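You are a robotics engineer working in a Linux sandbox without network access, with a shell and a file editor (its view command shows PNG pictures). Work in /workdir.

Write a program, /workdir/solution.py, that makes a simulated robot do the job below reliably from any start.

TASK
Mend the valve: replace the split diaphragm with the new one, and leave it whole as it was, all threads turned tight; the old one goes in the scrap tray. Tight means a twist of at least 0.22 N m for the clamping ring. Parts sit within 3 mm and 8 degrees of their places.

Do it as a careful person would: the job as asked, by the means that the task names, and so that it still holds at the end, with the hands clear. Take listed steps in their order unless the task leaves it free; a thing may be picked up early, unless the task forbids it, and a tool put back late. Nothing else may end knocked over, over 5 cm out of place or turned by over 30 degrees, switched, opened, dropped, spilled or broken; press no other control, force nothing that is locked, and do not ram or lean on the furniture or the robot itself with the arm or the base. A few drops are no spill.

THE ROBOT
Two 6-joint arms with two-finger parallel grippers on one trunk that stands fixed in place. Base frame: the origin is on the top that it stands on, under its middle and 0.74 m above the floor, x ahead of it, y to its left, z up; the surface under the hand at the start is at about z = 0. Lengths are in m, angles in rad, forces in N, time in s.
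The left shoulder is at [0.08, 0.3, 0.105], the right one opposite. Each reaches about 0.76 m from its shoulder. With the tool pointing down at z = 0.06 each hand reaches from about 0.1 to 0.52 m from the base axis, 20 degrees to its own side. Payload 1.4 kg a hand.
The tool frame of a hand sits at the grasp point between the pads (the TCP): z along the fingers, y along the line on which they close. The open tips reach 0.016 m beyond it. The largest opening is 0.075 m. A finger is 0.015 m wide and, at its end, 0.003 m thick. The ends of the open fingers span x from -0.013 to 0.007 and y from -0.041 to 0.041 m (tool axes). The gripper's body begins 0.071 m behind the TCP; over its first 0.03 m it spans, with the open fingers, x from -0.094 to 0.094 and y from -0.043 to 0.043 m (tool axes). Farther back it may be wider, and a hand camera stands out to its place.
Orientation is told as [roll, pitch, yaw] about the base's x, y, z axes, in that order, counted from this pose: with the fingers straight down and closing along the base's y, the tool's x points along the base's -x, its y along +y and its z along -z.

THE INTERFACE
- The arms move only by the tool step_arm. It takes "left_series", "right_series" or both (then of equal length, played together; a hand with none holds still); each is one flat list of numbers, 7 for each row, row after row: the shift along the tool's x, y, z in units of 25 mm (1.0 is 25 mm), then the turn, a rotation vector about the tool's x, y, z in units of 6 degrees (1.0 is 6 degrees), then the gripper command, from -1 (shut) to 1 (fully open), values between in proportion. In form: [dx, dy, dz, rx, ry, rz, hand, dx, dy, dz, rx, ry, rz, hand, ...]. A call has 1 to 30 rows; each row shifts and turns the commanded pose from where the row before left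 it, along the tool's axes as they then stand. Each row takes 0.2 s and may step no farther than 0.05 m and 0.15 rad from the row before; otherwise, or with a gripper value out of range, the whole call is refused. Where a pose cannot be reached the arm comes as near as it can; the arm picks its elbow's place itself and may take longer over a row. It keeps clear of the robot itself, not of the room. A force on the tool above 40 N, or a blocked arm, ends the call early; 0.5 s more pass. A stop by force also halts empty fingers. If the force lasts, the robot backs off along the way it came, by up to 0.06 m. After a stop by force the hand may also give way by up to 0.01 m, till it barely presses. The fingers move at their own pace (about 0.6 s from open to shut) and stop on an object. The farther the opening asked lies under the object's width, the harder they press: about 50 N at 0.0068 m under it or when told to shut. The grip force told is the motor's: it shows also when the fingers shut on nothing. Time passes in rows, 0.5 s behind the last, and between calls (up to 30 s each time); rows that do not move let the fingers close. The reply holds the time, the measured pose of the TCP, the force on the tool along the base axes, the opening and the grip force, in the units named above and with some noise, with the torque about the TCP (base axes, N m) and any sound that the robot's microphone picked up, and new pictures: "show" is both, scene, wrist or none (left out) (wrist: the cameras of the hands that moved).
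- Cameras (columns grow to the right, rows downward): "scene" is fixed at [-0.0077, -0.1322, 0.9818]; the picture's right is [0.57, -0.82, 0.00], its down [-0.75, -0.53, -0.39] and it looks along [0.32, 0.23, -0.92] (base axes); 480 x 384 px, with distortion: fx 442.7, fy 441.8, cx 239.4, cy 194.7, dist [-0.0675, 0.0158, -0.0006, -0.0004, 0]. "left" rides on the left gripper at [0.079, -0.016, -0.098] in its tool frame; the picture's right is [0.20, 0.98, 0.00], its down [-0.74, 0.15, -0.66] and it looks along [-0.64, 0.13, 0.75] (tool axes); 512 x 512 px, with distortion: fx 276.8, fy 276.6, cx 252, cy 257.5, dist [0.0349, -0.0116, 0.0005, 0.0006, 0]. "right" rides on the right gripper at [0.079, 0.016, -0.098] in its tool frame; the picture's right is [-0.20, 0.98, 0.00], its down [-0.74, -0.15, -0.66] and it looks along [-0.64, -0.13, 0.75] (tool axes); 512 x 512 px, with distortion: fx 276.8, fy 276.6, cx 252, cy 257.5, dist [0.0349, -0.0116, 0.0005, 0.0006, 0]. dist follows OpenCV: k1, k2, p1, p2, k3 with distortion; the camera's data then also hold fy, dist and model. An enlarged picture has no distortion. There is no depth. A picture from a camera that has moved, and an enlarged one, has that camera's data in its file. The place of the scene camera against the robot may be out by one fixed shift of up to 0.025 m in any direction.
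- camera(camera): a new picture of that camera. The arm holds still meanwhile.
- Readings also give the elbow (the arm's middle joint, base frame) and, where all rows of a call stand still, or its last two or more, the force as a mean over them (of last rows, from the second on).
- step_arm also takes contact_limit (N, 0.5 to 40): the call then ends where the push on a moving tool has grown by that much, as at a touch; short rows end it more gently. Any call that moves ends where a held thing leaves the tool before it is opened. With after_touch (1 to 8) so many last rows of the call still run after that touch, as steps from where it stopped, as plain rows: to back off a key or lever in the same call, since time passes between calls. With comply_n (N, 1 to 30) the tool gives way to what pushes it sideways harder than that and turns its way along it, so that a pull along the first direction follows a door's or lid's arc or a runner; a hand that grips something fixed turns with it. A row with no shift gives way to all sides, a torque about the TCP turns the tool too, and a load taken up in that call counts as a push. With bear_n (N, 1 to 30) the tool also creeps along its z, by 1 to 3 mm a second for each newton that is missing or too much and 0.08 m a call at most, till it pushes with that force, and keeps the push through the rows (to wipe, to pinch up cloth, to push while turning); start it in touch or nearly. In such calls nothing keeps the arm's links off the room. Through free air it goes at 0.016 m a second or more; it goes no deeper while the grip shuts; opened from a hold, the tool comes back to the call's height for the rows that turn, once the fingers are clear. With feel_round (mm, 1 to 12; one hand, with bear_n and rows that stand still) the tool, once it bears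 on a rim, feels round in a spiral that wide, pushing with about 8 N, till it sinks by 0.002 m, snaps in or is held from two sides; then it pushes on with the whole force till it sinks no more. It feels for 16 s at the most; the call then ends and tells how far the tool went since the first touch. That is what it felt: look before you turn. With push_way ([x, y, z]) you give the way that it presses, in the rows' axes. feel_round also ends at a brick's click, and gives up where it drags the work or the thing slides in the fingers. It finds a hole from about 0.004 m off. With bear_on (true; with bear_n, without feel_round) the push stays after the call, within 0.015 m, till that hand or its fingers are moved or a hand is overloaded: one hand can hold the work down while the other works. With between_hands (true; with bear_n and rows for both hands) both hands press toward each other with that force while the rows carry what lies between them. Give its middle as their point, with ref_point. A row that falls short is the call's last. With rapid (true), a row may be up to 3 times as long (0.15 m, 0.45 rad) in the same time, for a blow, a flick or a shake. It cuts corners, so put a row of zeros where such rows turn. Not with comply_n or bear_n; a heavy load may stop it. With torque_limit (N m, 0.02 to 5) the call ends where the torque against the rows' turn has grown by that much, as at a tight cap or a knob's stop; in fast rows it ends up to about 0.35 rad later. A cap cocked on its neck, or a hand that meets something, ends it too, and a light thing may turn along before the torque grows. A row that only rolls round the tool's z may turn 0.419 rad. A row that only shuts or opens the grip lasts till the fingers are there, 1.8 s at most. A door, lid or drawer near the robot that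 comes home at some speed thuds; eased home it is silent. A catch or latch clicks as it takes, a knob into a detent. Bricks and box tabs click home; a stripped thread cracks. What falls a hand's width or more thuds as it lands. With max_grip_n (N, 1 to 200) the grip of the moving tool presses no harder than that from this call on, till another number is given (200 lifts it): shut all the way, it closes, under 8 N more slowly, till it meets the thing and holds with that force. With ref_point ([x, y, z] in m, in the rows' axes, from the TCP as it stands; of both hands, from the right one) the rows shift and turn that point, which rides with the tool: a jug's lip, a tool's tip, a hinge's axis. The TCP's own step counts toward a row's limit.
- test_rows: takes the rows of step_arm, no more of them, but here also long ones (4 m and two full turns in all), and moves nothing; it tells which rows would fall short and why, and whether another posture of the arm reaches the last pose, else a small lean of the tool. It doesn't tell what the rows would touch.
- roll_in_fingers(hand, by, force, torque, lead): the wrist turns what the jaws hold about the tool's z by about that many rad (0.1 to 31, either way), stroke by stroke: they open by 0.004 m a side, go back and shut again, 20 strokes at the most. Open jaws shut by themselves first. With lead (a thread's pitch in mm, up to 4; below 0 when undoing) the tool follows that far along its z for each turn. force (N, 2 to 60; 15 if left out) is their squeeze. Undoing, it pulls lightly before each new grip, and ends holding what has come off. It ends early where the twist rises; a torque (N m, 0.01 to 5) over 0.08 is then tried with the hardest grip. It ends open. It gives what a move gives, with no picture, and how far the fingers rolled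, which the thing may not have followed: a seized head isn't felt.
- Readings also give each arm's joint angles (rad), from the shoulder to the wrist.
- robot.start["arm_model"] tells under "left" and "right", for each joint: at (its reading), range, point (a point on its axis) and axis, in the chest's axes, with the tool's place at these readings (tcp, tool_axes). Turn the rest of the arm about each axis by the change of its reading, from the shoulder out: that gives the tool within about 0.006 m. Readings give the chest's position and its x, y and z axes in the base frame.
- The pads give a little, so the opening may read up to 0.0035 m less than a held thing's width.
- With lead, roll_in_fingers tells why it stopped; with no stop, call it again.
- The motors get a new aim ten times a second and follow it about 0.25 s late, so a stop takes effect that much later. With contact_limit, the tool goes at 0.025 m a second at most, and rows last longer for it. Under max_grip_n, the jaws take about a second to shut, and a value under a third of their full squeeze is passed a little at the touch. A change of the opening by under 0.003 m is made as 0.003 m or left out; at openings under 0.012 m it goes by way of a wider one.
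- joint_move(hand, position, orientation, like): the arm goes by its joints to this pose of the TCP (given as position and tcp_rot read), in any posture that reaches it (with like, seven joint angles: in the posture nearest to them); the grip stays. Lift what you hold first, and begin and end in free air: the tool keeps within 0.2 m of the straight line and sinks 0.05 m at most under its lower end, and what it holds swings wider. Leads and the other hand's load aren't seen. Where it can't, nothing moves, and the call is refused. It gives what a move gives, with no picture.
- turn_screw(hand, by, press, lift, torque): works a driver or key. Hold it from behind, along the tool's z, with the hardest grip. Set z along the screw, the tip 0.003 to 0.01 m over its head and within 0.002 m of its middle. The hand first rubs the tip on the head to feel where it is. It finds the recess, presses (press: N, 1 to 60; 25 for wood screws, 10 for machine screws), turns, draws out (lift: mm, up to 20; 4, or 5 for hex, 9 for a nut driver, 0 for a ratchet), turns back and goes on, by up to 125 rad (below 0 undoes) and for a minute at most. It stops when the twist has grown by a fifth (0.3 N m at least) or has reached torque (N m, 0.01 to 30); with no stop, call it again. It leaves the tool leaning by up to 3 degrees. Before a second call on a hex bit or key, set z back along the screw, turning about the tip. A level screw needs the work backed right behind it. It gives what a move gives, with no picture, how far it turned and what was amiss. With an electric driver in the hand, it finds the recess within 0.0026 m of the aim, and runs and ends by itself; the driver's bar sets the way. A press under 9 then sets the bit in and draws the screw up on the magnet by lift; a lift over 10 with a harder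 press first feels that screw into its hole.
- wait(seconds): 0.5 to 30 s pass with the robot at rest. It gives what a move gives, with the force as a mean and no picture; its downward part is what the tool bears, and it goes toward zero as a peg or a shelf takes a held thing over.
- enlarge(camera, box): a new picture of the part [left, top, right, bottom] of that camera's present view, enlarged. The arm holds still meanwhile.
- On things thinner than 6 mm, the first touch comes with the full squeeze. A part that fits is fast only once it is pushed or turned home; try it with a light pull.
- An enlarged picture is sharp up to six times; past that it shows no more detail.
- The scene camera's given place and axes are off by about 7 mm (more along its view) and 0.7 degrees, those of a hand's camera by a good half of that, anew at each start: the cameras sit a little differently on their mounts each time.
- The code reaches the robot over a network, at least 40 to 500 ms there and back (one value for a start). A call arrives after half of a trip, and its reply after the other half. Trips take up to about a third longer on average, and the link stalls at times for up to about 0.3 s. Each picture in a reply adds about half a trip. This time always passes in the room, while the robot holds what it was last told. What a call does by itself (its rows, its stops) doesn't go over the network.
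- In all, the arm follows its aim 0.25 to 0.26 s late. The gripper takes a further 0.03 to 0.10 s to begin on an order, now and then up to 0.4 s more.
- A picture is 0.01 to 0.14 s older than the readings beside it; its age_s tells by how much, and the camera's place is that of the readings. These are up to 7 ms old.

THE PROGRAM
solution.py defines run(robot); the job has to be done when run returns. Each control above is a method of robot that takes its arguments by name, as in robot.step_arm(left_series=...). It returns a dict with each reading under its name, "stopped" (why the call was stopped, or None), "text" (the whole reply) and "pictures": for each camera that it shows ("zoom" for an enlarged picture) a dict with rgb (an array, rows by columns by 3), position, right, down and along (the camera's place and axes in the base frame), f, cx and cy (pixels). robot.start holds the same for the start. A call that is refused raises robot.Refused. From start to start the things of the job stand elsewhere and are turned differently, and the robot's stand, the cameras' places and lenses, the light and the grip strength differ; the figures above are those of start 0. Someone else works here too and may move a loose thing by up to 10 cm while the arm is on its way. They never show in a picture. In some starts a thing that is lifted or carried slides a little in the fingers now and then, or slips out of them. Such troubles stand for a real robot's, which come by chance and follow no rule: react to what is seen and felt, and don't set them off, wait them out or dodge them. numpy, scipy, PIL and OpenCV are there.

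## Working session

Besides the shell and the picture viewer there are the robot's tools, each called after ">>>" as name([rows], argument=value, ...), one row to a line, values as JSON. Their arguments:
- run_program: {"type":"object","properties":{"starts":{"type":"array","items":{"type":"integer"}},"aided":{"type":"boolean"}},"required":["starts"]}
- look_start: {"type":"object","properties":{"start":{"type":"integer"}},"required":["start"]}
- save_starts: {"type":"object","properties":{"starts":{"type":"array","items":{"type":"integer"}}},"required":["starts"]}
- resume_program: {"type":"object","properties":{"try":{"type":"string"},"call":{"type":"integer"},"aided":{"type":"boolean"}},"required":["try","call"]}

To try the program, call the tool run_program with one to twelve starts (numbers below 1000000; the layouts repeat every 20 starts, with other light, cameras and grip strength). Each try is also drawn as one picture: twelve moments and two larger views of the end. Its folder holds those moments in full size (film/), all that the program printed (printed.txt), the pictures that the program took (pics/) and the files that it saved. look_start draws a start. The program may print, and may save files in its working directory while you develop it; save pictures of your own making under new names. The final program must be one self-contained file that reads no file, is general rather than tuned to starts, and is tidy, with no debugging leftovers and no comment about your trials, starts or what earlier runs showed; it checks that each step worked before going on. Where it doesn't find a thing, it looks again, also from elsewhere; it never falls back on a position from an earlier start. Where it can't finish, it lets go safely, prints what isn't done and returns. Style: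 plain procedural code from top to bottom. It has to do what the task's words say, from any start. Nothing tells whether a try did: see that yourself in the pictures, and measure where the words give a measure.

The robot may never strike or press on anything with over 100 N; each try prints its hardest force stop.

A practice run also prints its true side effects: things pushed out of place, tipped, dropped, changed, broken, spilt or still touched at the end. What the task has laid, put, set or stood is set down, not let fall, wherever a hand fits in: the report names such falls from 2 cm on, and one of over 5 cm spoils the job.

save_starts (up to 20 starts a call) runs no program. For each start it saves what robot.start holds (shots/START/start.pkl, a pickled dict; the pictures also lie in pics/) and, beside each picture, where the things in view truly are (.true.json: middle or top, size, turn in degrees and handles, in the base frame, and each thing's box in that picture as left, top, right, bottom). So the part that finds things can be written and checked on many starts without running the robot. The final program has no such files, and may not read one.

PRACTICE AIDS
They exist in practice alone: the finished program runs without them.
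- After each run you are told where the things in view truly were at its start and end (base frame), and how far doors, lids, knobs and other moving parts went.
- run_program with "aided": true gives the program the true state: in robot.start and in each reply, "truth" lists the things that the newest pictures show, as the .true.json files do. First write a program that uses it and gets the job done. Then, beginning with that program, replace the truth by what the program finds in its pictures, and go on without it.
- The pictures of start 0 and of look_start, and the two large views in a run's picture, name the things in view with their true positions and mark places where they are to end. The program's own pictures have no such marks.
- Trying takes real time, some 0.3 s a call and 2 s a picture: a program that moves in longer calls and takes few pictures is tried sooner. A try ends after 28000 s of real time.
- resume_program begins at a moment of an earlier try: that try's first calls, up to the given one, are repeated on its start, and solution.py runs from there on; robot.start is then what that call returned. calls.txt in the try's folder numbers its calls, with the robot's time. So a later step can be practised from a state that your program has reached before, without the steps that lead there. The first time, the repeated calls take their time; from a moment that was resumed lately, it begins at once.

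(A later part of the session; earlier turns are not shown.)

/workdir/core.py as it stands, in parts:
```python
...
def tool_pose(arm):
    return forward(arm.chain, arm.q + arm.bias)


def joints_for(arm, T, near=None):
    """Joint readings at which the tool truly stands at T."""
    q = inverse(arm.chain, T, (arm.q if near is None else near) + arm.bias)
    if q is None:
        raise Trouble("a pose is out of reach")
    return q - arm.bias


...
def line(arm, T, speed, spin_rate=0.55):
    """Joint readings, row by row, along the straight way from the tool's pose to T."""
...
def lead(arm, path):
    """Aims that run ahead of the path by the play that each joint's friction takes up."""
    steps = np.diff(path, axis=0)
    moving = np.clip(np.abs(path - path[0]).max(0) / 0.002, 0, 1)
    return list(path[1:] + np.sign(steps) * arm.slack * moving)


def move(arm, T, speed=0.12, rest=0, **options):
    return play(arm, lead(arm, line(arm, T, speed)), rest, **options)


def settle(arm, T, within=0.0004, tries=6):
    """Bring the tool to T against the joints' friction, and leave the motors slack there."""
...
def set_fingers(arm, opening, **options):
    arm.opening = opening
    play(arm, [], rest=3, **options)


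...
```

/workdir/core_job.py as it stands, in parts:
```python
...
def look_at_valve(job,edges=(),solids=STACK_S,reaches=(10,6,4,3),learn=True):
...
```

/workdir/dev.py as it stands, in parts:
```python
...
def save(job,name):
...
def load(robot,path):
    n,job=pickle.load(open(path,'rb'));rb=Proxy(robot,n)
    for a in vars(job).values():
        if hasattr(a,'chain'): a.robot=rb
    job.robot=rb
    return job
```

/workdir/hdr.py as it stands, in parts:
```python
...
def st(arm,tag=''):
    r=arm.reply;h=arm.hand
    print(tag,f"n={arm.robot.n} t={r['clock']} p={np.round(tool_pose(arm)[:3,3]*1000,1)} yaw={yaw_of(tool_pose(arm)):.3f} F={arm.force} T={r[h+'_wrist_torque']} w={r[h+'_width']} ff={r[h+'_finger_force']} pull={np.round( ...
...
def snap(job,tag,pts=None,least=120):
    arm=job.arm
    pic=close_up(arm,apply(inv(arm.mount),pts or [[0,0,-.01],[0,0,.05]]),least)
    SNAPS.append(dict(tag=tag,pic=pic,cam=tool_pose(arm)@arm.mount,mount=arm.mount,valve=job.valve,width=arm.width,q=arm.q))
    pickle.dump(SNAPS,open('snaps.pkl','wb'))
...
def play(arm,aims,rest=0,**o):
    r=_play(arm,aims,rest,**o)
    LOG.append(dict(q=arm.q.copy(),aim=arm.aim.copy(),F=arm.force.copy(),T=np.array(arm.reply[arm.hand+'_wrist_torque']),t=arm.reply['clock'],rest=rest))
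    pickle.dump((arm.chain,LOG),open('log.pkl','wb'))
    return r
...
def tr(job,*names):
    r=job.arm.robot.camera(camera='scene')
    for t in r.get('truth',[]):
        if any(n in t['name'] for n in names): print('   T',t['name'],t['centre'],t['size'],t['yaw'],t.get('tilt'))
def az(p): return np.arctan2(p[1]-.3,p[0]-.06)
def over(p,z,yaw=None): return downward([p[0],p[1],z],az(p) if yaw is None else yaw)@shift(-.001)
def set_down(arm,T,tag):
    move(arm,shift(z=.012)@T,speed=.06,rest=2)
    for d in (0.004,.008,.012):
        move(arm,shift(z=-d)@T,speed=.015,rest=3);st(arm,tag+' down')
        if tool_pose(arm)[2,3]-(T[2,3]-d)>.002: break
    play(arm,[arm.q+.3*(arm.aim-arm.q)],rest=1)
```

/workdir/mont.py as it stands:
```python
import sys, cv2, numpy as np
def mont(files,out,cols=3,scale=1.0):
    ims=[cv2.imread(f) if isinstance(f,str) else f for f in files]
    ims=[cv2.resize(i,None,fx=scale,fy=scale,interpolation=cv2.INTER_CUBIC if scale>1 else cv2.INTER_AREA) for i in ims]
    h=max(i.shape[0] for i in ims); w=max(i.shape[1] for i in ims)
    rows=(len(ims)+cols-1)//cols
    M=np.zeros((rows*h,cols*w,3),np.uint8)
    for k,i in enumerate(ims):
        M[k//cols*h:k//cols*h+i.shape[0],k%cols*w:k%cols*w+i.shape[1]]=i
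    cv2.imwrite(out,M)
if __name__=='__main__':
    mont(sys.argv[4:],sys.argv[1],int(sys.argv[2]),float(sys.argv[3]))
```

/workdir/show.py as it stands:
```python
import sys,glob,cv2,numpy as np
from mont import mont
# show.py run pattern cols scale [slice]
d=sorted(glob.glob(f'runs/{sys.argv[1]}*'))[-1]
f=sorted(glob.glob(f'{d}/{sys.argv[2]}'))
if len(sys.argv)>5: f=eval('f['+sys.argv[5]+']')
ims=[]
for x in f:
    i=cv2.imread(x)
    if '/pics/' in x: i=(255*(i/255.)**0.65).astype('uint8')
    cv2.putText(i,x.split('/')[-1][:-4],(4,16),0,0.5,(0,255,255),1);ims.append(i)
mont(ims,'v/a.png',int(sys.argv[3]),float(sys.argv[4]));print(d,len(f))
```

>>> resume_program(try="011_start0", call=86, aided=true)

```text
start 0: the program ran to its end; ended at 215 s after 58 calls; force stops 0; side effects: none; picture: runs/012_start0/film.png
truly, at the start (base frame, m): returned valve body middle [0.198, 0.054, 0.024], turned -145.0 degrees; new diaphragm middle [0.281, 0.202, 0.019], turned 41.0 degrees; solenoid coil middle [0.2, 0.051, 0.077], turned -145.0 degrees; clamping ring middle [0.198, 0.054, 0.049], turned -145.0 degrees; coil cap middle [0.198, 0.054, 0.104], turned -145.0 degrees; scrap tray top [0.306, -0.139, 0.004], turned -61.0 degrees; valve repair tray middle [0.298, 0.293, 0.006], turned -94.0 degrees; scrap tray middle [0.306, -0.139, 0.014], turned -61.0 degrees; solenoid valve leaflet middle [0.603, 0.131, 0.133], turned -94.0 degrees
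truly, at the end (base frame, m): returned valve body middle [0.198, 0.054, 0.024], turned -145.0 degrees; new diaphragm middle [0.281, 0.202, 0.019], turned 41.0 degrees; core tube middle [0.198, 0.054, 0.077], turned -145.0 degrees; solenoid coil middle [0.2, 0.052, 0.077], turned -144.0 degrees; clamping ring middle [0.198, 0.054, 0.049], turned -145.0 degrees; coil cap middle [0.254, 0.373, 0.012], turned -66.0 degrees; scrap tray top [0.306, -0.139, 0.004], turned -61.0 degrees; scrap tray middle [0.306, -0.139, 0.014], turned -61.0 degrees; valve repair tray middle [0.298, 0.293, 0.006], turned -94.0 degrees; solenoid valve leaflet middle [0.603, 0.131, 0.133], turned -94.0 degrees
  -2.7    12.2   -43.6    37.8   -37.3   210.7    60.6     0.3 -2517.9] rms 0.84
at coil n=117 t=173.6 p=[211.4  60.1  84.8] yaw=-0.961 F=[ 0.4 -0.3  0.2] T=[0.02, -0.03, -0.01] w=0.0547 ff=0.0 pull=[-1. -5.  1. -1. -1.  2.]
grip n=120 t=177.6 p=[211.5  60.3  84.8] yaw=-0.961 F=[ 0.15 -0.82 -0.24] T=[-0.04, 0.01, 0.0] w=0.0376 ff=28.4 pull=[ 1. -6.  2. -2.  1.  3.]
lift n=122 t=180.1 p=[211.2  60.1  98.3] yaw=-0.961 F=[ 0.01  0.29 -2.23] T=[0.03, 0.01, -0.04] w=0.0372 ff=27.6 pull=[  1. -21. -13.   7.   1.   8.]
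lift n=123 t=182.5 p=[211.6  60.3 110.8] yaw=-0.961 F=[-0.04  0.25 -2.37] T=[-0.04, -0.01, -0.04] w=0.0372 ff=27.5 pull=[ -0. -25. -19.  14.  -1.   4.]
    [124 step_arm] {'stopped': 'stopped in row 8 (left hand): the held thing left the tool; the commanded pose is now the measured one', 'stopped in row 8 (left hand)': 'the held thing left the tool; the commanded pose is now the measured one'}
lift n=124 t=184.8 p=[210.7  60.4 127.9] yaw=-0.961 F=[ 0.31  0.32 -1.37] T=[0.0, 0.0, -0.04] w=0.0258 ff=0.0 pull=[0. 0. 0. 0. 0. 0.]
lift n=125 t=187.1 p=[211.   61.5 142.5] yaw=-0.959 F=[-0.13  0.15 -0.66] T=[0.01, -0.02, 0.01] w=0.0 ff=0.0 pull=[ -0. -18. -21.   9.  -1.   1.]
lift n=126 t=189.5 p=[211.4  59.8 158.2] yaw=-0.963 F=[-0.86  1.65 -1.21] T=[0.03, 0.0, -0.01] w=0.0 ff=0.1 pull=[  2.   8. -13.   8.  -1.   5.]
  look 0.97 0.31 surprise [ 0.1 -0.3 -0.  -2.9 -0.7  2.4] tool in valve [ -0.    1.2 158. ]
   T core tube [0.198, 0.054, 0.077] [0.039, 0.039, 0.058] -145.0 0
   T solenoid coil [0.2, 0.052, 0.077] [0.038, 0.045, 0.037] -144.0 0
   T clamping ring [0.198, 0.054, 0.049] [0.05, 0.05, 0.02] -145.0 0
   T coil cap [0.254, 0.373, 0.012] [0.026, 0.026, 0.014] -66.0 0
coil down n=132 t=199.2 p=[360.  381.   28.1] yaw=0.254 F=[0.22 0.08 0.97] T=[0.01, 0.04, 0.0] w=0.0 ff=0.0 pull=[ -5.  19.  11. -11. -12.  12.]
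coil down n=133 t=200.9 p=[359.7 380.9  23.9] yaw=0.254 F=[ 0.22 -0.06  0.9 ] T=[0.03, 0.01, -0.03] w=0.0 ff=0.1 pull=[ -5.  20.  10. -10. -12.  12.]
coil down n=134 t=202.7 p=[360.5 381.3  19.5] yaw=0.254 F=[0.22 0.05 0.89] T=[0.01, 0.03, -0.04] w=0.0 ff=0.1 pull=[ -5.  18.  11.  -8. -12.  13.]
   T solenoid coil [0.2, 0.052, 0.077] [0.038, 0.045, 0.037] -144.0 0
   T coil cap [0.254, 0.373, 0.012] [0.026, 0.026, 0.014] -66.0 0
  look 0.94 0.22 surprise [ 0.5  0.2  0.  -3.1  0.6  3.1] tool in valve [  3.5  -0.4 139.1]
  calib [    0.1    -3.3    12.8   -43.9    37.5   -38.2   210.6    60.6     0.3 -2519.1] rms 0.83
CHECKPOINT ring call 144
```

```bash
cd /workdir && head -22 runs/012_start0/printed.txt | cut -c1-330; python show.py 012 'pics/*zoom.png' 4 0.7 ':12'
```

```text
dict_keys(['stopped', 'text', 'clock', 'left_position', 'left_tcp_rot', 'left_wrist_force', 'left_wrist_torque', 'left_width', 'left_finger_force', 'left_joint angles', 'left_elbow', 'right_position', 'right_tcp_rot', 'right_wrist_force', 'right_wrist_torque', 'right_width', 'right_finger_force', 'right_joint angles', 'right_elb
cap down n=89 t=134.7 p=[259.7 380.2  19.5] yaw=0.379 F=[ 0.37 -0.24  4.38] T=[0.08, 0.05, 0.01] w=0.0251 ff=49.7 pull=[ -7.  13.  22. -23. -11.  -9.]
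cap down n=90 t=136.4 p=[259.5 380.3  19.3] yaw=0.381 F=[ 1.11 -0.41  8.78] T=[0.15, 0.08, -0.02] w=0.0251 ff=50.4 pull=[ -5.  21.  31. -40. -10. -10.]
   T coil cap [0.254, 0.373, 0.012] [0.026, 0.026, 0.014] -66.0 0
  look 0.94 0.22 surprise [ 1.   0.4 -0.2 -2.7  0.3  4.6] tool in valve [ -1.9  -0.7 138.5]
  calib [    0.1    -2.9    12.4   -43.8    37.6   -36.7   210.7    60.6     0.2 -2517.5] rms 0.87
  look 0.93 0.24 surprise [-0.6 -0.2  0.   3.8 -1.  -4.8] tool in valve [  0.3   0.7 117.2]
  calib [    0.1    -2.7    12.2   -43.6    37.8   -37.3   210.7    60.6     0.3 -2517.9] rms 0.84
at coil n=117 t=173.6 p=[211.4  60.1  84.8] yaw=-0.961 F=[ 0.4 -0.3  0.2] T=[0.02, -0.03, -0.01] w=0.0547 ff=0.0 pull=[-1. -5.  1. -1. -1.  2.]
grip n=120 t=177.6 p=[211.5  60.3  84.8] yaw=-0.961 F=[ 0.15 -0.82 -0.24] T=[-0.04, 0.01, 0.0] w=0.0376 ff=28.4 pull=[ 1. -6.  2. -2.  1.  3.]
lift n=122 t=180.1 p=[211.2  60.1  98.3] yaw=-0.961 F=[ 0.01  0.29 -2.23] T=[0.03, 0.01, -0.04] w=0.0372 ff=27.6 pull=[  1. -21. -13.   7.   1.   8.]
lift n=123 t=182.5 p=[211.6  60.3 110.8] yaw=-0.961 F=[-0.04  0.25 -2.37] T=[-0.04, -0.01, -0.04] w=0.0372 ff=27.5 pull=[ -0. -25. -19.  14.  -1.   4.]
    [124 step_arm] {'stopped': 'stopped in row 8 (left hand): the held thing left the tool; the commanded pose is now the measured one', 'stopped in row 8 (left hand)': 'the held thing left the tool; the commanded pose is now the measured one'}
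lift n=124 t=184.8 p=[210.7  60.4 127.9] yaw=-0.961 F=[ 0.31  0.32 -1.37] T=[0.0, 0.0, -0.04] w=0.0258 ff=0.0 pull=[0. 0. 0. 0. 0. 0.]
lift n=125 t=187.1 p=[211.   61.5 142.5] yaw=-0.959 F=[-0.13  0.15 -0.66] T=[0.01, -0.02, 0.01] w=0.0 ff=0.0 pull=[ -0. -18. -21.   9.  -1.   1.]
lift n=126 t=189.5 p=[211.4  59.8 158.2] yaw=-0.963 F=[-0.86  1.65 -1.21] T=[0.03, 0.0, -0.01] w=0.0 ff=0.1 pull=[  2.   8. -13.   8.  -1.   5.]
  look 0.97 0.31 surprise [ 0.1 -0.3 -0.  -2.9 -0.7  2.4] tool in valve [ -0.    1.2 158. ]
   T core tube [0.198, 0.054, 0.077] [0.039, 0.039, 0.058] -145.0 0
   T solenoid coil [0.2, 0.052, 0.077] [0.038, 0.045, 0.037] -144.0 0
   T clamping ring [0.198, 0.054, 0.049] [0.05, 0.05, 0.02] -145.0 0
   T coil cap [0.254, 0.373, 0.012] [0.026, 0.026, 0.014] -66.0 0
coil down n=132 t=199.2 p=[360.  381.   28.1] yaw=0.254 F=[0.22 0.08 0.97] T=[0.01, 0.04, 0.0] w=0.0 ff=0.0 pull=[ -5.  19.  11. -11. -12.  12.]
runs/012_start0 12
```

View /workdir/v/a.png

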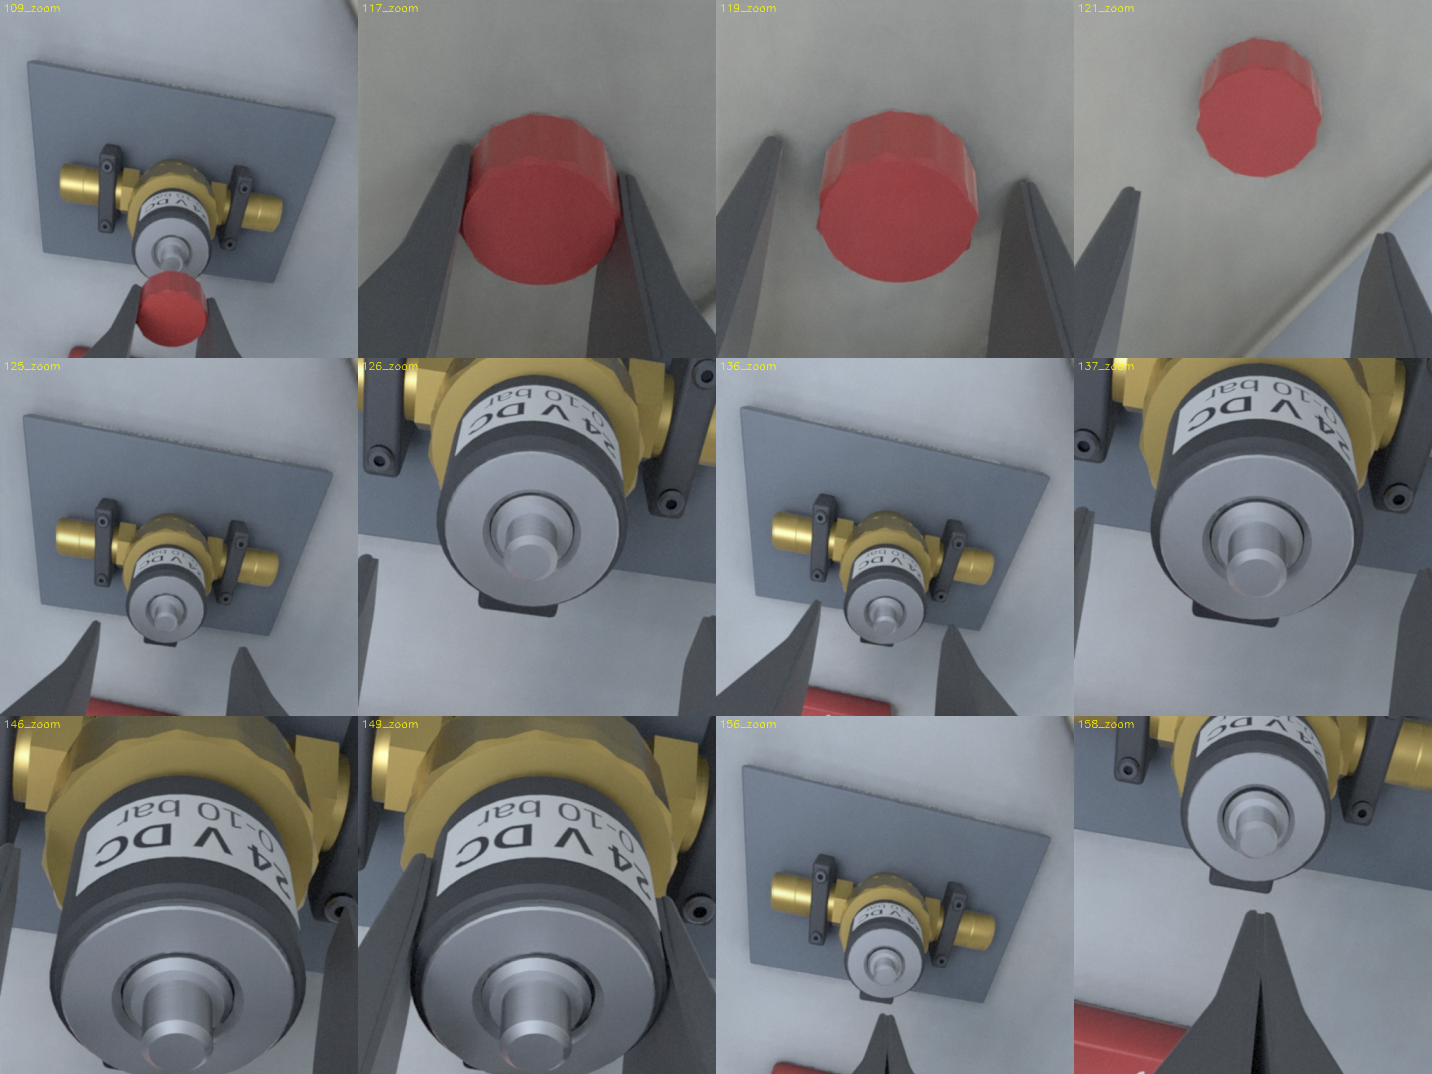

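```bash
cd /workdir && cat hdr.py > solution.py && cat >> solution.py <<'EOF'
def run(robot):
    job=load(robot,'/workdir/runs/012_start0/ring.pkl');arm=job.arm
    V=job.valve[:3,3].copy()
    yaw=-np.radians(145)+np.pi/2
    move(arm,over(V,.118,yaw),speed=.03);settle(arm,over(V,.118,yaw));look_at_valve(job)
    move(arm,over(V,.085,yaw),speed=.015);settle(arm,over(V,.085,yaw));st(arm,'at coil')
    set_fingers(arm,0,max_grip_n=30);play(arm,[],rest=5);st(arm,'grip');snap(job,'coil grip',[[0,0,-.03],[0,0,.07]])
    for z in (.1,.115,.13,.145,.16):
        move(arm,over(V,z,yaw),speed=.02,rest=3);st(arm,'lift');snap(job,'coil lifted',[[0,0,-.03],[0,0,.1]])
    look_at_valve(job,learn=False);tr(job,'coil','tube','ring')
    p=[.36,.38]
    move(arm,over(p,.15),speed=.15);arm.bias=job.bias;snap(job,'coil carried',[[0,0,-.03],[0,0,.05]])
    set_down(arm,over(p,.085-.059+.005),'coil')
    set_fingers(arm,.055);snap(job,'coil open',[[0,0,-.03],[0,0,.05]])
    move(arm,over(p,.08),speed=.06,rest=3);snap(job,'coil parked',[[0,0,0],[0,0,.09]]);tr(job,'coil')
    move(arm,over(p,.14));arm.opening=.065
    move(arm,over(V,.14),speed=.15,rest=3)
    look_at_valve(job);snap(job,'ring top',[[0,0,0],[0,0,.12]])
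    move(arm,over(V,.09),speed=.03);settle(arm,over(V,.09));look_at_valve(job);snap(job,'ring top',[[0,0,-.03],[0,0,.08]])
    save(job,'ring')
EOF
```

```text
(no output)
```

>>> resume_program(try="012_start0", call=144, aided=true)

```text
start 0: the program ran to its end; ended at 295 s after 54 calls; force stops 0; side effects: none; picture: runs/013_start0/film.png
truly, at the start (base frame, m): returned valve body middle [0.198, 0.054, 0.024], turned -145.0 degrees; new diaphragm middle [0.281, 0.202, 0.019], turned 41.0 degrees; solenoid coil middle [0.2, 0.051, 0.077], turned -145.0 degrees; clamping ring middle [0.198, 0.054, 0.049], turned -145.0 degrees; coil cap middle [0.198, 0.054, 0.104], turned -145.0 degrees; scrap tray top [0.306, -0.139, 0.004], turned -61.0 degrees; valve repair tray middle [0.298, 0.293, 0.006], turned -94.0 degrees; scrap tray middle [0.306, -0.139, 0.014], turned -61.0 degrees; solenoid valve leaflet middle [0.603, 0.131, 0.133], turned -94.0 degrees
truly, at the end (base frame, m): returned valve body middle [0.198, 0.054, 0.024], turned -145.0 degrees; new diaphragm middle [0.281, 0.202, 0.019], turned 41.0 degrees; core tube middle [0.198, 0.054, 0.077], turned -145.0 degrees; solenoid coil middle [0.357, 0.374, 0.024], turned -73.0 degrees; clamping ring middle [0.198, 0.054, 0.049], turned -145.0 degrees; coil cap middle [0.254, 0.373, 0.012], turned -66.0 degrees; scrap tray top [0.306, -0.139, 0.004], turned -61.0 degrees; scrap tray middle [0.306, -0.139, 0.014], turned -61.0 degrees; valve repair tray middle [0.298, 0.293, 0.006], turned -94.0 degrees; solenoid valve leaflet middle [0.603, 0.131, 0.133], turned -94.0 degrees
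1.  -0.3 -0.2  4.3 -1.4 -5.9] tool in valve [  0.4   0.5 117.4]
  calib [    0.1    -3.     12.7   -44.1    37.7   -37.5   210.7    60.6     0.2 -2518.2] rms 0.82
at coil n=159 t=239.4 p=[211.5  58.2  87.2] yaw=-0.956 F=[-0.6  1.3 -1.3] T=[0.0, -0.01, 0.02] w=0.0654 ff=0.0 pull=[ 1. 13. -2.  1. -3. -6.]
grip n=161 t=244.2 p=[211.4  57.9  87.3] yaw=-0.955 F=[-0.31  0.6   0.04] T=[-0.01, -0.05, -0.03] w=0.0152 ff=29.5 pull=[ 2. 14. -3.  3.  1. -6.]
lift n=163 t=246.7 p=[211.   58.3  88.8] yaw=-0.958 F=[ -1.79   1.14 -12.88] T=[-0.03, 0.03, 0.01] w=0.0152 ff=29.5 pull=[  2. -41. -54.  54.  14. -15.]
lift n=165 t=249.8 p=[211.8  58.5  99. ] yaw=-0.956 F=[ -1.79   1.86 -19.96] T=[-0.03, -0.04, -0.03] w=0.0148 ff=28.1 pull=[  1. -43. -70.  71.  12. -12.]
    [167 step_arm] {'stopped': 'stopped in row 10 (left hand): the held thing left the tool; the commanded pose is now the measured one', 'stopped in row 10 (left hand)': 'the held thing left the tool; the commanded pose is now the measured one'}
lift n=167 t=252.8 p=[212.6  58.6 147.7] yaw=-0.960 F=[-0.13  0.32 -1.05] T=[-0.03, 0.01, -0.02] w=0.0 ff=31.3 pull=[0. 0. 0. 0. 0. 0.]
lift n=169 t=254.7 p=[212.5  58.8 138.8] yaw=-0.959 F=[-1.02  1.73 -1.22] T=[-0.01, -0.03, 0.01] w=0.0 ff=31.6 pull=[  2.   9. -12.   6.  -9.   8.]
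lift n=171 t=257.6 p=[211.1  61.  164.2] yaw=-0.962 F=[ 0.06  0.11 -0.69] T=[-0.03, -0.05, 0.03] w=0.0 ff=31.3 pull=[  3. -15. -22.  12.  -8.  -1.]
  look 0.95 0.26 surprise [ 0.8  0.  -0.1  0.8 -2.2  5.5] tool in valve [ -1.2   0.3 163.9]
   T core tube [0.198, 0.054, 0.077] [0.039, 0.039, 0.058] -145.0 0
   T solenoid coil [0.357, 0.374, 0.024] [0.038, 0.045, 0.037] -74.0 0
   T clamping ring [0.198, 0.054, 0.049] [0.05, 0.05, 0.02] -145.0 0
   T coil cap [0.254, 0.373, 0.012] [0.026, 0.026, 0.014] -66.0 0
coil down n=178 t=268.5 p=[354.1 378.8  52.9] yaw=0.259 F=[ 1.54  0.91 24.25] T=[0.02, 0.1, 0.06] w=0.0 ff=31.6 pull=[  -2.   75.   67. -113.  -12.  -13.]
   T solenoid coil [0.357, 0.374, 0.024] [0.038, 0.045, 0.037] -73.0 0
   T coil cap [0.254, 0.373, 0.012] [0.026, 0.026, 0.014] -66.0 0
  look 0.95 0.28 surprise [ 0.5 -0.3 -0.2 -2.8 -0.2  3.8] tool in valve [  4.7   0.2 133.5]
  calib [    0.1    -3.2    13.1   -44.4    37.6   -38.7   210.7    60.7     0.2 -2519.6] rms 0.83
  look 0.93 0.21 surprise [ 0.5  0.6 -0.   2.7 -0.8 -2.7] tool in valve [ 0.2  1.2 89.7]
  calib [    0.1    -3.3    13.    -44.3    37.6   -39.7   210.7    60.7     0.3 -2520.8] rms 0.84
CHECKPOINT ring call 198
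```

```bash
cd /workdir && python show.py 013 'pics/*zoom.png' 4 0.7 '-12:'
```

```text
runs/013_start0 12
```

View /workdir/v/a.png

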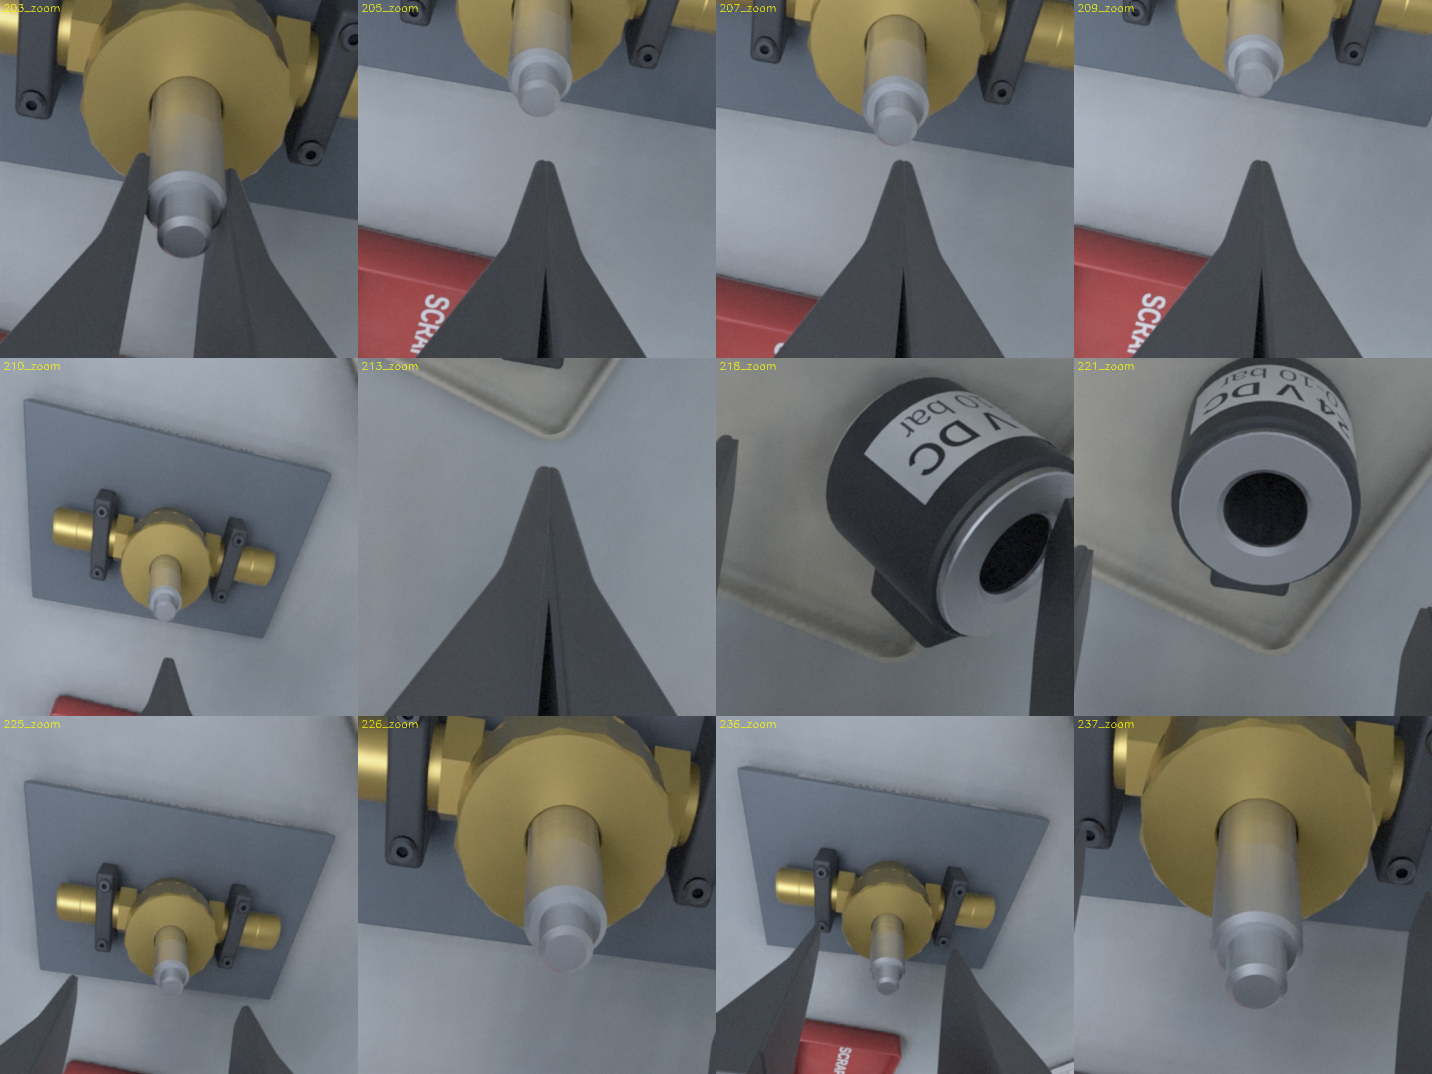

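```bash
cd /workdir && cat hdr.py > solution.py && cat >> solution.py <<'EOF'
def run(robot):
    job=load(robot,'/workdir/runs/013_start0/ring.pkl');arm=job.arm
    V=job.valve[:3,3].copy();tr(job,'coil','ring')
    a0=az(V);z=.059
    move(arm,over(V,.09,a0-1.2),speed=.03);settle(arm,over(V,.09,a0-1.2));look_at_valve(job)
    move(arm,over(V,z,a0-1.2),speed=.015);settle(arm,over(V,z,a0-1.2));st(arm,'at ring');snap(job,'ring',[[0,0,-.05],[0,0,.05]])
    for k in range(3):
        set_fingers(arm,0,max_grip_n=200);play(arm,[],rest=2);st(arm,'grip')
        for y in ([-1.1,-1.0,-.9,-.7,-.4,0,.6,1.2] if k==0 else [0,1.2]):
            move(arm,over(V,z,a0+y),rest=2);st(arm,'turn')
        snap(job,'ring turned',[[0,0,-.05],[0,0,.05]])
        set_fingers(arm,.062);tr(job,'ring')
        move(arm,over(V,z,a0-1.2),rest=2);st(arm,'back');settle(arm,over(V,z,a0-1.2))
    save(job,'ring')
EOF
```

```text
(no output)
```

>>> resume_program(try="013_start0", call=198, aided=true)

```text
start 0: the program ran to its end; ended at 407 s after 63 calls; force stops 0; side effects: none; picture: runs/014_start0/film.png
truly, at the start (base frame, m): returned valve body middle [0.198, 0.054, 0.024], turned -145.0 degrees; new diaphragm middle [0.281, 0.202, 0.019], turned 41.0 degrees; solenoid coil middle [0.2, 0.051, 0.077], turned -145.0 degrees; clamping ring middle [0.198, 0.054, 0.049], turned -145.0 degrees; coil cap middle [0.198, 0.054, 0.104], turned -145.0 degrees; scrap tray top [0.306, -0.139, 0.004], turned -61.0 degrees; valve repair tray middle [0.298, 0.293, 0.006], turned -94.0 degrees; scrap tray middle [0.306, -0.139, 0.014], turned -61.0 degrees; solenoid valve leaflet middle [0.603, 0.131, 0.133], turned -94.0 degrees
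truly, at the end (base frame, m): returned valve body middle [0.198, 0.054, 0.024], turned -145.0 degrees; new diaphragm middle [0.281, 0.202, 0.019], turned 41.0 degrees; core tube middle [0.198, 0.054, 0.077], turned -145.0 degrees; solenoid coil middle [0.357, 0.374, 0.024], turned -73.0 degrees; clamping ring middle [0.198, 0.054, 0.051], turned -95.0 degrees; coil cap middle [0.254, 0.373, 0.012], turned -66.0 degrees; scrap tray top [0.306, -0.139, 0.004], turned -61.0 degrees; scrap tray middle [0.306, -0.139, 0.014], turned -61.0 degrees; valve repair tray middle [0.298, 0.293, 0.006], turned -94.0 degrees; solenoid valve leaflet middle [0.603, 0.131, 0.133], turned -94.0 degrees
 pull=[ -6.  20. -19.   6.   3.  28.]
turn n=220 t=328.6 p=[209.4  60.5  58.8] yaw=-1.926 F=[-0.64  2.21  0.65] T=[-0.01, 0.19, -0.04] w=0.049 ff=49.8 pull=[ -6.  19. -18.   5.   3.  24.]
turn n=221 t=330.1 p=[209.3  60.4  58.8] yaw=-1.727 F=[-0.33  1.63  0.79] T=[0.04, 0.36, -0.06] w=0.049 ff=50.2 pull=[ -7.  18. -17.   4.   1.  24.]
turn n=222 t=331.9 p=[209.6  60.5  58.7] yaw=-1.422 F=[-0.39  1.7   0.37] T=[-0.04, 0.25, -0.07] w=0.049 ff=49.4 pull=[ -6.  19. -18.   6.   3.  20.]
turn n=223 t=333.9 p=[209.9  60.5  58.6] yaw=-1.023 F=[-0.96  2.01 -0.12] T=[-0.14, 0.05, -0.09] w=0.049 ff=50.1 pull=[ -6.  17. -17.   6.   5.  22.]
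turn n=224 t=336.2 p=[210.4  60.8  58.5] yaw=-0.428 F=[ 0.94 -0.78  0.21] T=[-0.38, 0.0, -0.07] w=0.049 ff=49.7 pull=[ -6. -15.  10.  -6.   6.  27.]
turn n=225 t=338.6 p=[210.3  61.7  57.8] yaw=0.168 F=[ 0.56  0.52 -1.2 ] T=[-0.51, -0.13, -0.04] w=0.049 ff=49.3 pull=[ -4. -16.   8.  -2.   7.  32.]
   T clamping ring [0.198, 0.054, 0.049] [0.05, 0.05, 0.02] -8.0 0
back n=229 t=346.4 p=[208.4  61.1  57.6] yaw=-2.200 F=[ 1.01 -1.3   0.47] T=[0.0, -0.01, 0.01] w=0.0619 ff=0.0 pull=[  1. -20.  12. -11.  -1. -21.]
grip n=234 t=353.5 p=[208.4  60.2  58.7] yaw=-2.203 F=[ 0.21  1.2  -0.17] T=[-0.03, 0.04, -0.03] w=0.0494 ff=49.9 pull=[-3.  5. -2. -5.  5. -1.]
turn n=235 t=356.8 p=[209.8  60.9  58.8] yaw=-1.023 F=[-0.8   2.15  0.19] T=[-0.21, 0.15, -0.08] w=0.0494 ff=49.8 pull=[ -5.  16. -16.   5.   6.  22.]
turn n=236 t=360.4 p=[210.1  61.5  58. ] yaw=0.174 F=[ 0.97  0.47 -0.39] T=[-0.43, 0.01, -0.04] w=0.0494 ff=49.9 pull=[ -6. -14.   7.  -4.   6.  25.]
   T clamping ring [0.198, 0.054, 0.05] [0.05, 0.05, 0.02] 128.0 0
back n=240 t=368.4 p=[210.1  59.9  57.2] yaw=-2.198 F=[ 1.06 -1.28  0.38] T=[0.02, 0.02, 0.0] w=0.0623 ff=0.1 pull=[  5. -22.  13.  -5.   0. -19.]
grip n=248 t=380.8 p=[208.5  59.8  58.8] yaw=-2.210 F=[-0.32  0.2   0.17] T=[-0.07, -0.12, -0.01] w=0.0486 ff=50.0 pull=[-5. -5. -3. -1.  5. -4.]
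turn n=249 t=384.2 p=[210.2  60.5  58.5] yaw=-1.024 F=[-1.24  2.01  0.26] T=[-0.19, 0.14, -0.07] w=0.0486 ff=49.3 pull=[ -7.  15. -12.   3.   6.  20.]
turn n=250 t=387.7 p=[210.6  61.5  57.8] yaw=0.168 F=[ 1.35 -0.84 -1.11] T=[-0.37, -0.05, -0.04] w=0.0486 ff=49.6 pull=[ -8. -18.   8.  -2.   1.  28.]
   T clamping ring [0.198, 0.054, 0.051] [0.05, 0.05, 0.02] -95.0 0
back n=254 t=395.5 p=[208.4  60.9  58.9] yaw=-2.200 F=[ 1.06 -0.97  0.47] T=[0.04, 0.03, 0.01] w=0.0616 ff=0.1 pull=[  0. -16.   9.  -9.  -6. -22.]
CHECKPOINT ring call 261
```

```bash
cd /workdir && cut -c1-220 runs/014_start0/printed.txt | head -24; python show.py 014 'pics/*zoom.png' 4 0.7 '-4:'
```

```text
   T solenoid coil [0.357, 0.374, 0.024] [0.038, 0.045, 0.037] -73.0 0
   T clamping ring [0.198, 0.054, 0.049] [0.05, 0.05, 0.02] -145.0 0
  look 0.93 0.37 surprise [-0.7  0.6 -0.7 -0.1 -1.8  1. ] tool in valve [ 0.9 -0.7 89.1]
  calib [    0.3    -7.9    19.4   -46.1    37.7   -34.3   209.8    61.5     0.1 -2515.7] rms 0.86
at ring n=214 t=321.1 p=[210.   59.7  59. ] yaw=-2.211 F=[-0.2  0.4  0.4] T=[-0.01, 0.0, -0.02] w=0.0654 ff=0.1 pull=[-2.  6. -4.  4.  1. -4.]
grip n=217 t=324.1 p=[208.8  60.2  58.9] yaw=-2.210 F=[0.08 0.12 0.79] T=[0.03, 0.11, 0.02] w=0.049 ff=50.1 pull=[-2.  4. -2. -2.  5. -5.]
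turn n=218 t=325.5 p=[209.3  60.3  58.7] yaw=-2.135 F=[0.59 0.42 1.33] T=[0.3, 0.49, -0.12] w=0.049 ff=49.8 pull=[ -6.  20. -20.  -6.   3.  33.]
turn n=219 t=327.1 p=[209.3  60.5  58.8] yaw=-2.029 F=[-0.1   1.36  0.92] T=[0.18, 0.41, -0.06] w=0.049 ff=49.7 pull=[ -6.  20. -19.   6.   3.  28.]
turn n=220 t=328.6 p=[209.4  60.5  58.8] yaw=-1.926 F=[-0.64  2.21  0.65] T=[-0.01, 0.19, -0.04] w=0.049 ff=49.8 pull=[ -6.  19. -18.   5.   3.  24.]
turn n=221 t=330.1 p=[209.3  60.4  58.8] yaw=-1.727 F=[-0.33  1.63  0.79] T=[0.04, 0.36, -0.06] w=0.049 ff=50.2 pull=[ -7.  18. -17.   4.   1.  24.]
turn n=222 t=331.9 p=[209.6  60.5  58.7] yaw=-1.422 F=[-0.39  1.7   0.37] T=[-0.04, 0.25, -0.07] w=0.049 ff=49.4 pull=[ -6.  19. -18.   6.   3.  20.]
turn n=223 t=333.9 p=[209.9  60.5  58.6] yaw=-1.023 F=[-0.96  2.01 -0.12] T=[-0.14, 0.05, -0.09] w=0.049 ff=50.1 pull=[ -6.  17. -17.   6.   5.  22.]
turn n=224 t=336.2 p=[210.4  60.8  58.5] yaw=-0.428 F=[ 0.94 -0.78  0.21] T=[-0.38, 0.0, -0.07] w=0.049 ff=49.7 pull=[ -6. -15.  10.  -6.   6.  27.]
turn n=225 t=338.6 p=[210.3  61.7  57.8] yaw=0.168 F=[ 0.56  0.52 -1.2 ] T=[-0.51, -0.13, -0.04] w=0.049 ff=49.3 pull=[ -4. -16.   8.  -2.   7.  32.]
   T clamping ring [0.198, 0.054, 0.049] [0.05, 0.05, 0.02] -8.0 0
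back n=229 t=346.4 p=[208.4  61.1  57.6] yaw=-2.200 F=[ 1.01 -1.3   0.47] T=[0.0, -0.01, 0.01] w=0.0619 ff=0.0 pull=[  1. -20.  12. -11.  -1. -21.]
grip n=234 t=353.5 p=[208.4  60.2  58.7] yaw=-2.203 F=[ 0.21  1.2  -0.17] T=[-0.03, 0.04, -0.03] w=0.0494 ff=49.9 pull=[-3.  5. -2. -5.  5. -1.]
turn n=235 t=356.8 p=[209.8  60.9  58.8] yaw=-1.023 F=[-0.8   2.15  0.19] T=[-0.21, 0.15, -0.08] w=0.0494 ff=49.8 pull=[ -5.  16. -16.   5.   6.  22.]
turn n=236 t=360.4 p=[210.1  61.5  58. ] yaw=0.174 F=[ 0.97  0.47 -0.39] T=[-0.43, 0.01, -0.04] w=0.0494 ff=49.9 pull=[ -6. -14.   7.  -4.   6.  25.]
   T clamping ring [0.198, 0.054, 0.05] [0.05, 0.05, 0.02] 128.0 0
back n=240 t=368.4 p=[210.1  59.9  57.2] yaw=-2.198 F=[ 1.06 -1.28  0.38] T=[0.02, 0.02, 0.0] w=0.0623 ff=0.1 pull=[  5. -22.  13.  -5.   0. -19.]
grip n=248 t=380.8 p=[208.5  59.8  58.8] yaw=-2.210 F=[-0.32  0.2   0.17] T=[-0.07, -0.12, -0.01] w=0.0486 ff=50.0 pull=[-5. -5. -3. -1.  5. -4.]
turn n=249 t=384.2 p=[210.2  60.5  58.5] yaw=-1.024 F=[-1.24  2.01  0.26] T=[-0.19, 0.14, -0.07] w=0.0486 ff=49.3 pull=[ -7.  15. -12.   3.   6.  20.]
turn n=250 t=387.7 p=[210.6  61.5  57.8] yaw=0.168 F=[ 1.35 -0.84 -1.11] T=[-0.37, -0.05, -0.04] w=0.0486 ff=49.6 pull=[ -8. -18.   8.  -2.   1.  28.]
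runs/014_start0 4
```

View /workdir/v/a.png

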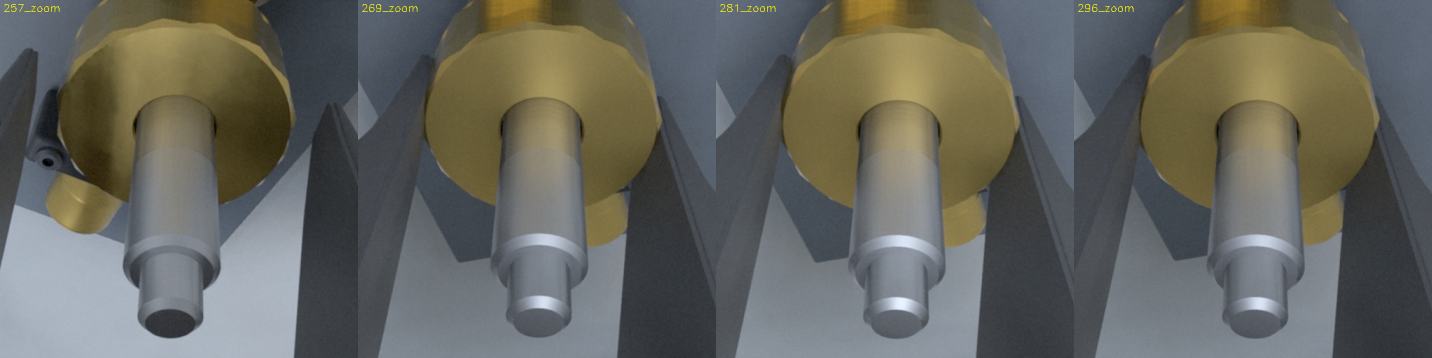

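```bash
cd /workdir && cat hdr.py > solution.py && cat >> solution.py <<'EOF'
def run(robot):
    job=load(robot,'/workdir/runs/014_start0/ring.pkl');arm=job.arm
    V=job.valve[:3,3].copy();tr(job,'ring')
    a0=az(V);z=.059;free=False
    for k in range(8):
        set_fingers(arm,0,max_grip_n=200);play(arm,[],rest=2);z=tool_pose(arm)[2,3]
        for y in [-.6,0,.6,1.2]:
            play(arm,[q+joints_for(arm,over(V,z+.008,a0+y))-joints_for(arm,over(V,z,a0+y)) for q in lead(arm,line(arm,over(V,z,a0+y),.05))],rest=3);st(arm,'turn')
            if tool_pose(arm)[2,3]>z+.004: free=True;break
        tr(job,'ring')
        if free: break
        play(arm,[arm.q+.2*(arm.aim-arm.q)],rest=1)
        set_fingers(arm,.062)
        move(arm,over(V,z,a0-1.2),rest=2);settle(arm,over(V,z,a0-1.2),.001)
    snap(job,'ring free',[[0,0,-.05],[0,0,.05]])
    move(arm,over(V,.08,a0+y),speed=.02,rest=2);st(arm,'up');snap(job,'ring up',[[0,0,-.05],[0,0,.07]])
    move(arm,over(V,.08,a0),speed=.02,rest=2);st(arm,'up');snap(job,'ring up',[[0,0,-.05],[0,0,.07]])
    for z in (.1,.12,.14,.16):
        move(arm,over(V,z),speed=.02,rest=2);st(arm,'up');snap(job,'ring up',[[0,0,-.03],[0,0,.1]])
    tr(job,'ring','tube','dia')
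    save(job,'ring')
EOF
```

```text
(no output)
```

>>> resume_program(try="014_start0", call=261, aided=true)

```text
start 0: the program ran to its end; ended at 540 s after 72 calls; force stops 0; side effects: sv ring is still touched; picture: runs/015_start0/film.png
truly, at the start (base frame, m): returned valve body middle [0.198, 0.054, 0.024], turned -145.0 degrees; new diaphragm middle [0.281, 0.202, 0.019], turned 41.0 degrees; solenoid coil middle [0.2, 0.051, 0.077], turned -145.0 degrees; clamping ring middle [0.198, 0.054, 0.049], turned -145.0 degrees; coil cap middle [0.198, 0.054, 0.104], turned -145.0 degrees; scrap tray top [0.306, -0.139, 0.004], turned -61.0 degrees; valve repair tray middle [0.298, 0.293, 0.006], turned -94.0 degrees; scrap tray middle [0.306, -0.139, 0.014], turned -61.0 degrees; solenoid valve leaflet middle [0.603, 0.131, 0.133], turned -94.0 degrees
truly, at the end (base frame, m): returned valve body middle [0.198, 0.054, 0.024], turned -145.0 degrees; new diaphragm middle [0.281, 0.202, 0.019], turned 41.0 degrees; core tube middle [0.2, 0.054, 0.077], turned -145.0 degrees; solenoid coil middle [0.357, 0.374, 0.024], turned -73.0 degrees; clamping ring middle [0.201, 0.051, 0.15], turned 158.0 degrees; scrap tray top [0.306, -0.139, 0.004], turned -61.0 degrees; scrap tray middle [0.306, -0.139, 0.014], turned -61.0 degrees; valve repair tray middle [0.298, 0.293, 0.006], turned -94.0 degrees; solenoid valve leaflet middle [0.603, 0.131, 0.133], turned -94.0 degrees
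 clamping ring [0.198, 0.054, 0.052] [0.05, 0.05, 0.02] -46.0 0
turn n=300 t=483.7 p=[209.   62.5  59. ] yaw=-1.619 F=[-0.24  1.81 -4.03] T=[0.06, 0.19, -0.08] w=0.049 ff=50.0 pull=[ -5.   7. -33.  23.  -3.  21.]
turn n=301 t=486.2 p=[209.1  62.2  58.9] yaw=-1.023 F=[-1.05  1.68 -5.1 ] T=[-0.13, 0.14, -0.06] w=0.049 ff=49.6 pull=[ -6.   9. -35.  15.   8.  25.]
turn n=302 t=488.8 p=[208.9  62.3  58.9] yaw=-0.425 F=[ 1.07 -0.61 -4.58] T=[-0.31, 0.17, -0.04] w=0.049 ff=49.2 pull=[ -8. -34.  -3.  10.  10.  25.]
turn n=303 t=491.4 p=[208.7  62.1  58.4] yaw=0.178 F=[ 0.47 -2.03 -5.64] T=[-0.23, 0.13, -0.01] w=0.049 ff=49.5 pull=[-10. -31.  -8.  18.   8.  20.]
   T clamping ring [0.198, 0.054, 0.053] [0.05, 0.05, 0.02] 89.0 0
turn n=315 t=513.2 p=[209.3  62.5  61.1] yaw=-1.625 F=[-0.79  2.04 -5.44] T=[0.1, -0.02, -0.08] w=0.049 ff=50.6 pull=[ -7.   6. -40.  24.  -6.  23.]
turn n=316 t=515.8 p=[209.1  62.4  61.2] yaw=-1.019 F=[-1.08  1.58 -9.14] T=[-0.01, 0.15, -0.05] w=0.049 ff=49.9 pull=[ -6. -24. -41.  14.  -4.  19.]
turn n=317 t=518.4 p=[208.9  62.4  60.7] yaw=-0.425 F=[ 1.02 -0.42 -3.35] T=[-0.47, 0.17, -0.06] w=0.049 ff=50.2 pull=[ -7. -32.   3.  10.   6.  23.]
turn n=318 t=521.0 p=[209.7  61.6  64.8] yaw=0.184 F=[ 0.89 -1.94 -1.34] T=[-0.01, 0.02, -0.04] w=0.049 ff=49.6 pull=[ -8. -17.   4.  11.   4.  13.]
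   T clamping ring [0.199, 0.054, 0.059] [0.05, 0.05, 0.02] -134.0 1
up n=321 t=523.6 p=[210.1  62.4  77.4] yaw=0.188 F=[-0.13 -0.51 -2.68] T=[-0.02, 0.01, -0.01] w=0.049 ff=50.3 pull=[ -5. -21. -25.   9.  -0.  13.]
up n=323 t=527.5 p=[210.1  61.1  77.4] yaw=-1.003 F=[-1.51  2.18 -2.2 ] T=[-0.04, 0.01, 0.03] w=0.049 ff=50.2 pull=[  5.  14. -27.  13.  -4. -17.]
up n=325 t=530.3 p=[210.9  61.3  95.3] yaw=-1.009 F=[-0.12 -0.01 -2.14] T=[0.02, -0.03, -0.02] w=0.049 ff=50.1 pull=[  5. -24. -30.  17.  -1.  -9.]
up n=327 t=533.2 p=[211.   60.  115.9] yaw=-1.010 F=[ 0.33  0.13 -2.43] T=[0.01, 0.0, 0.03] w=0.049 ff=50.5 pull=[  5. -23. -28.  18.  -0.  11.]
up n=329 t=536.1 p=[211.4  59.9 136.2] yaw=-1.010 F=[ 0.01  0.56 -2.3 ] T=[0.0, 0.0, -0.03] w=0.049 ff=50.4 pull=[  1. -22. -27.  18.  -3.   3.]
up n=331 t=538.8 p=[211.8  58.8 156.9] yaw=-1.012 F=[-0.87  2.04 -2.76] T=[0.01, 0.0, 0.0] w=0.049 ff=49.8 pull=[  2.  10. -24.  15.  -3.   8.]
   T new diaphragm [0.281, 0.202, 0.019] [0.033, 0.033, 0.028] 41.0 0
   T core tube [0.2, 0.054, 0.077] [0.039, 0.039, 0.058] -145.0 0
   T clamping ring [0.201, 0.051, 0.15] [0.05, 0.05, 0.02] 158.0 1
CHECKPOINT ring call 333
```

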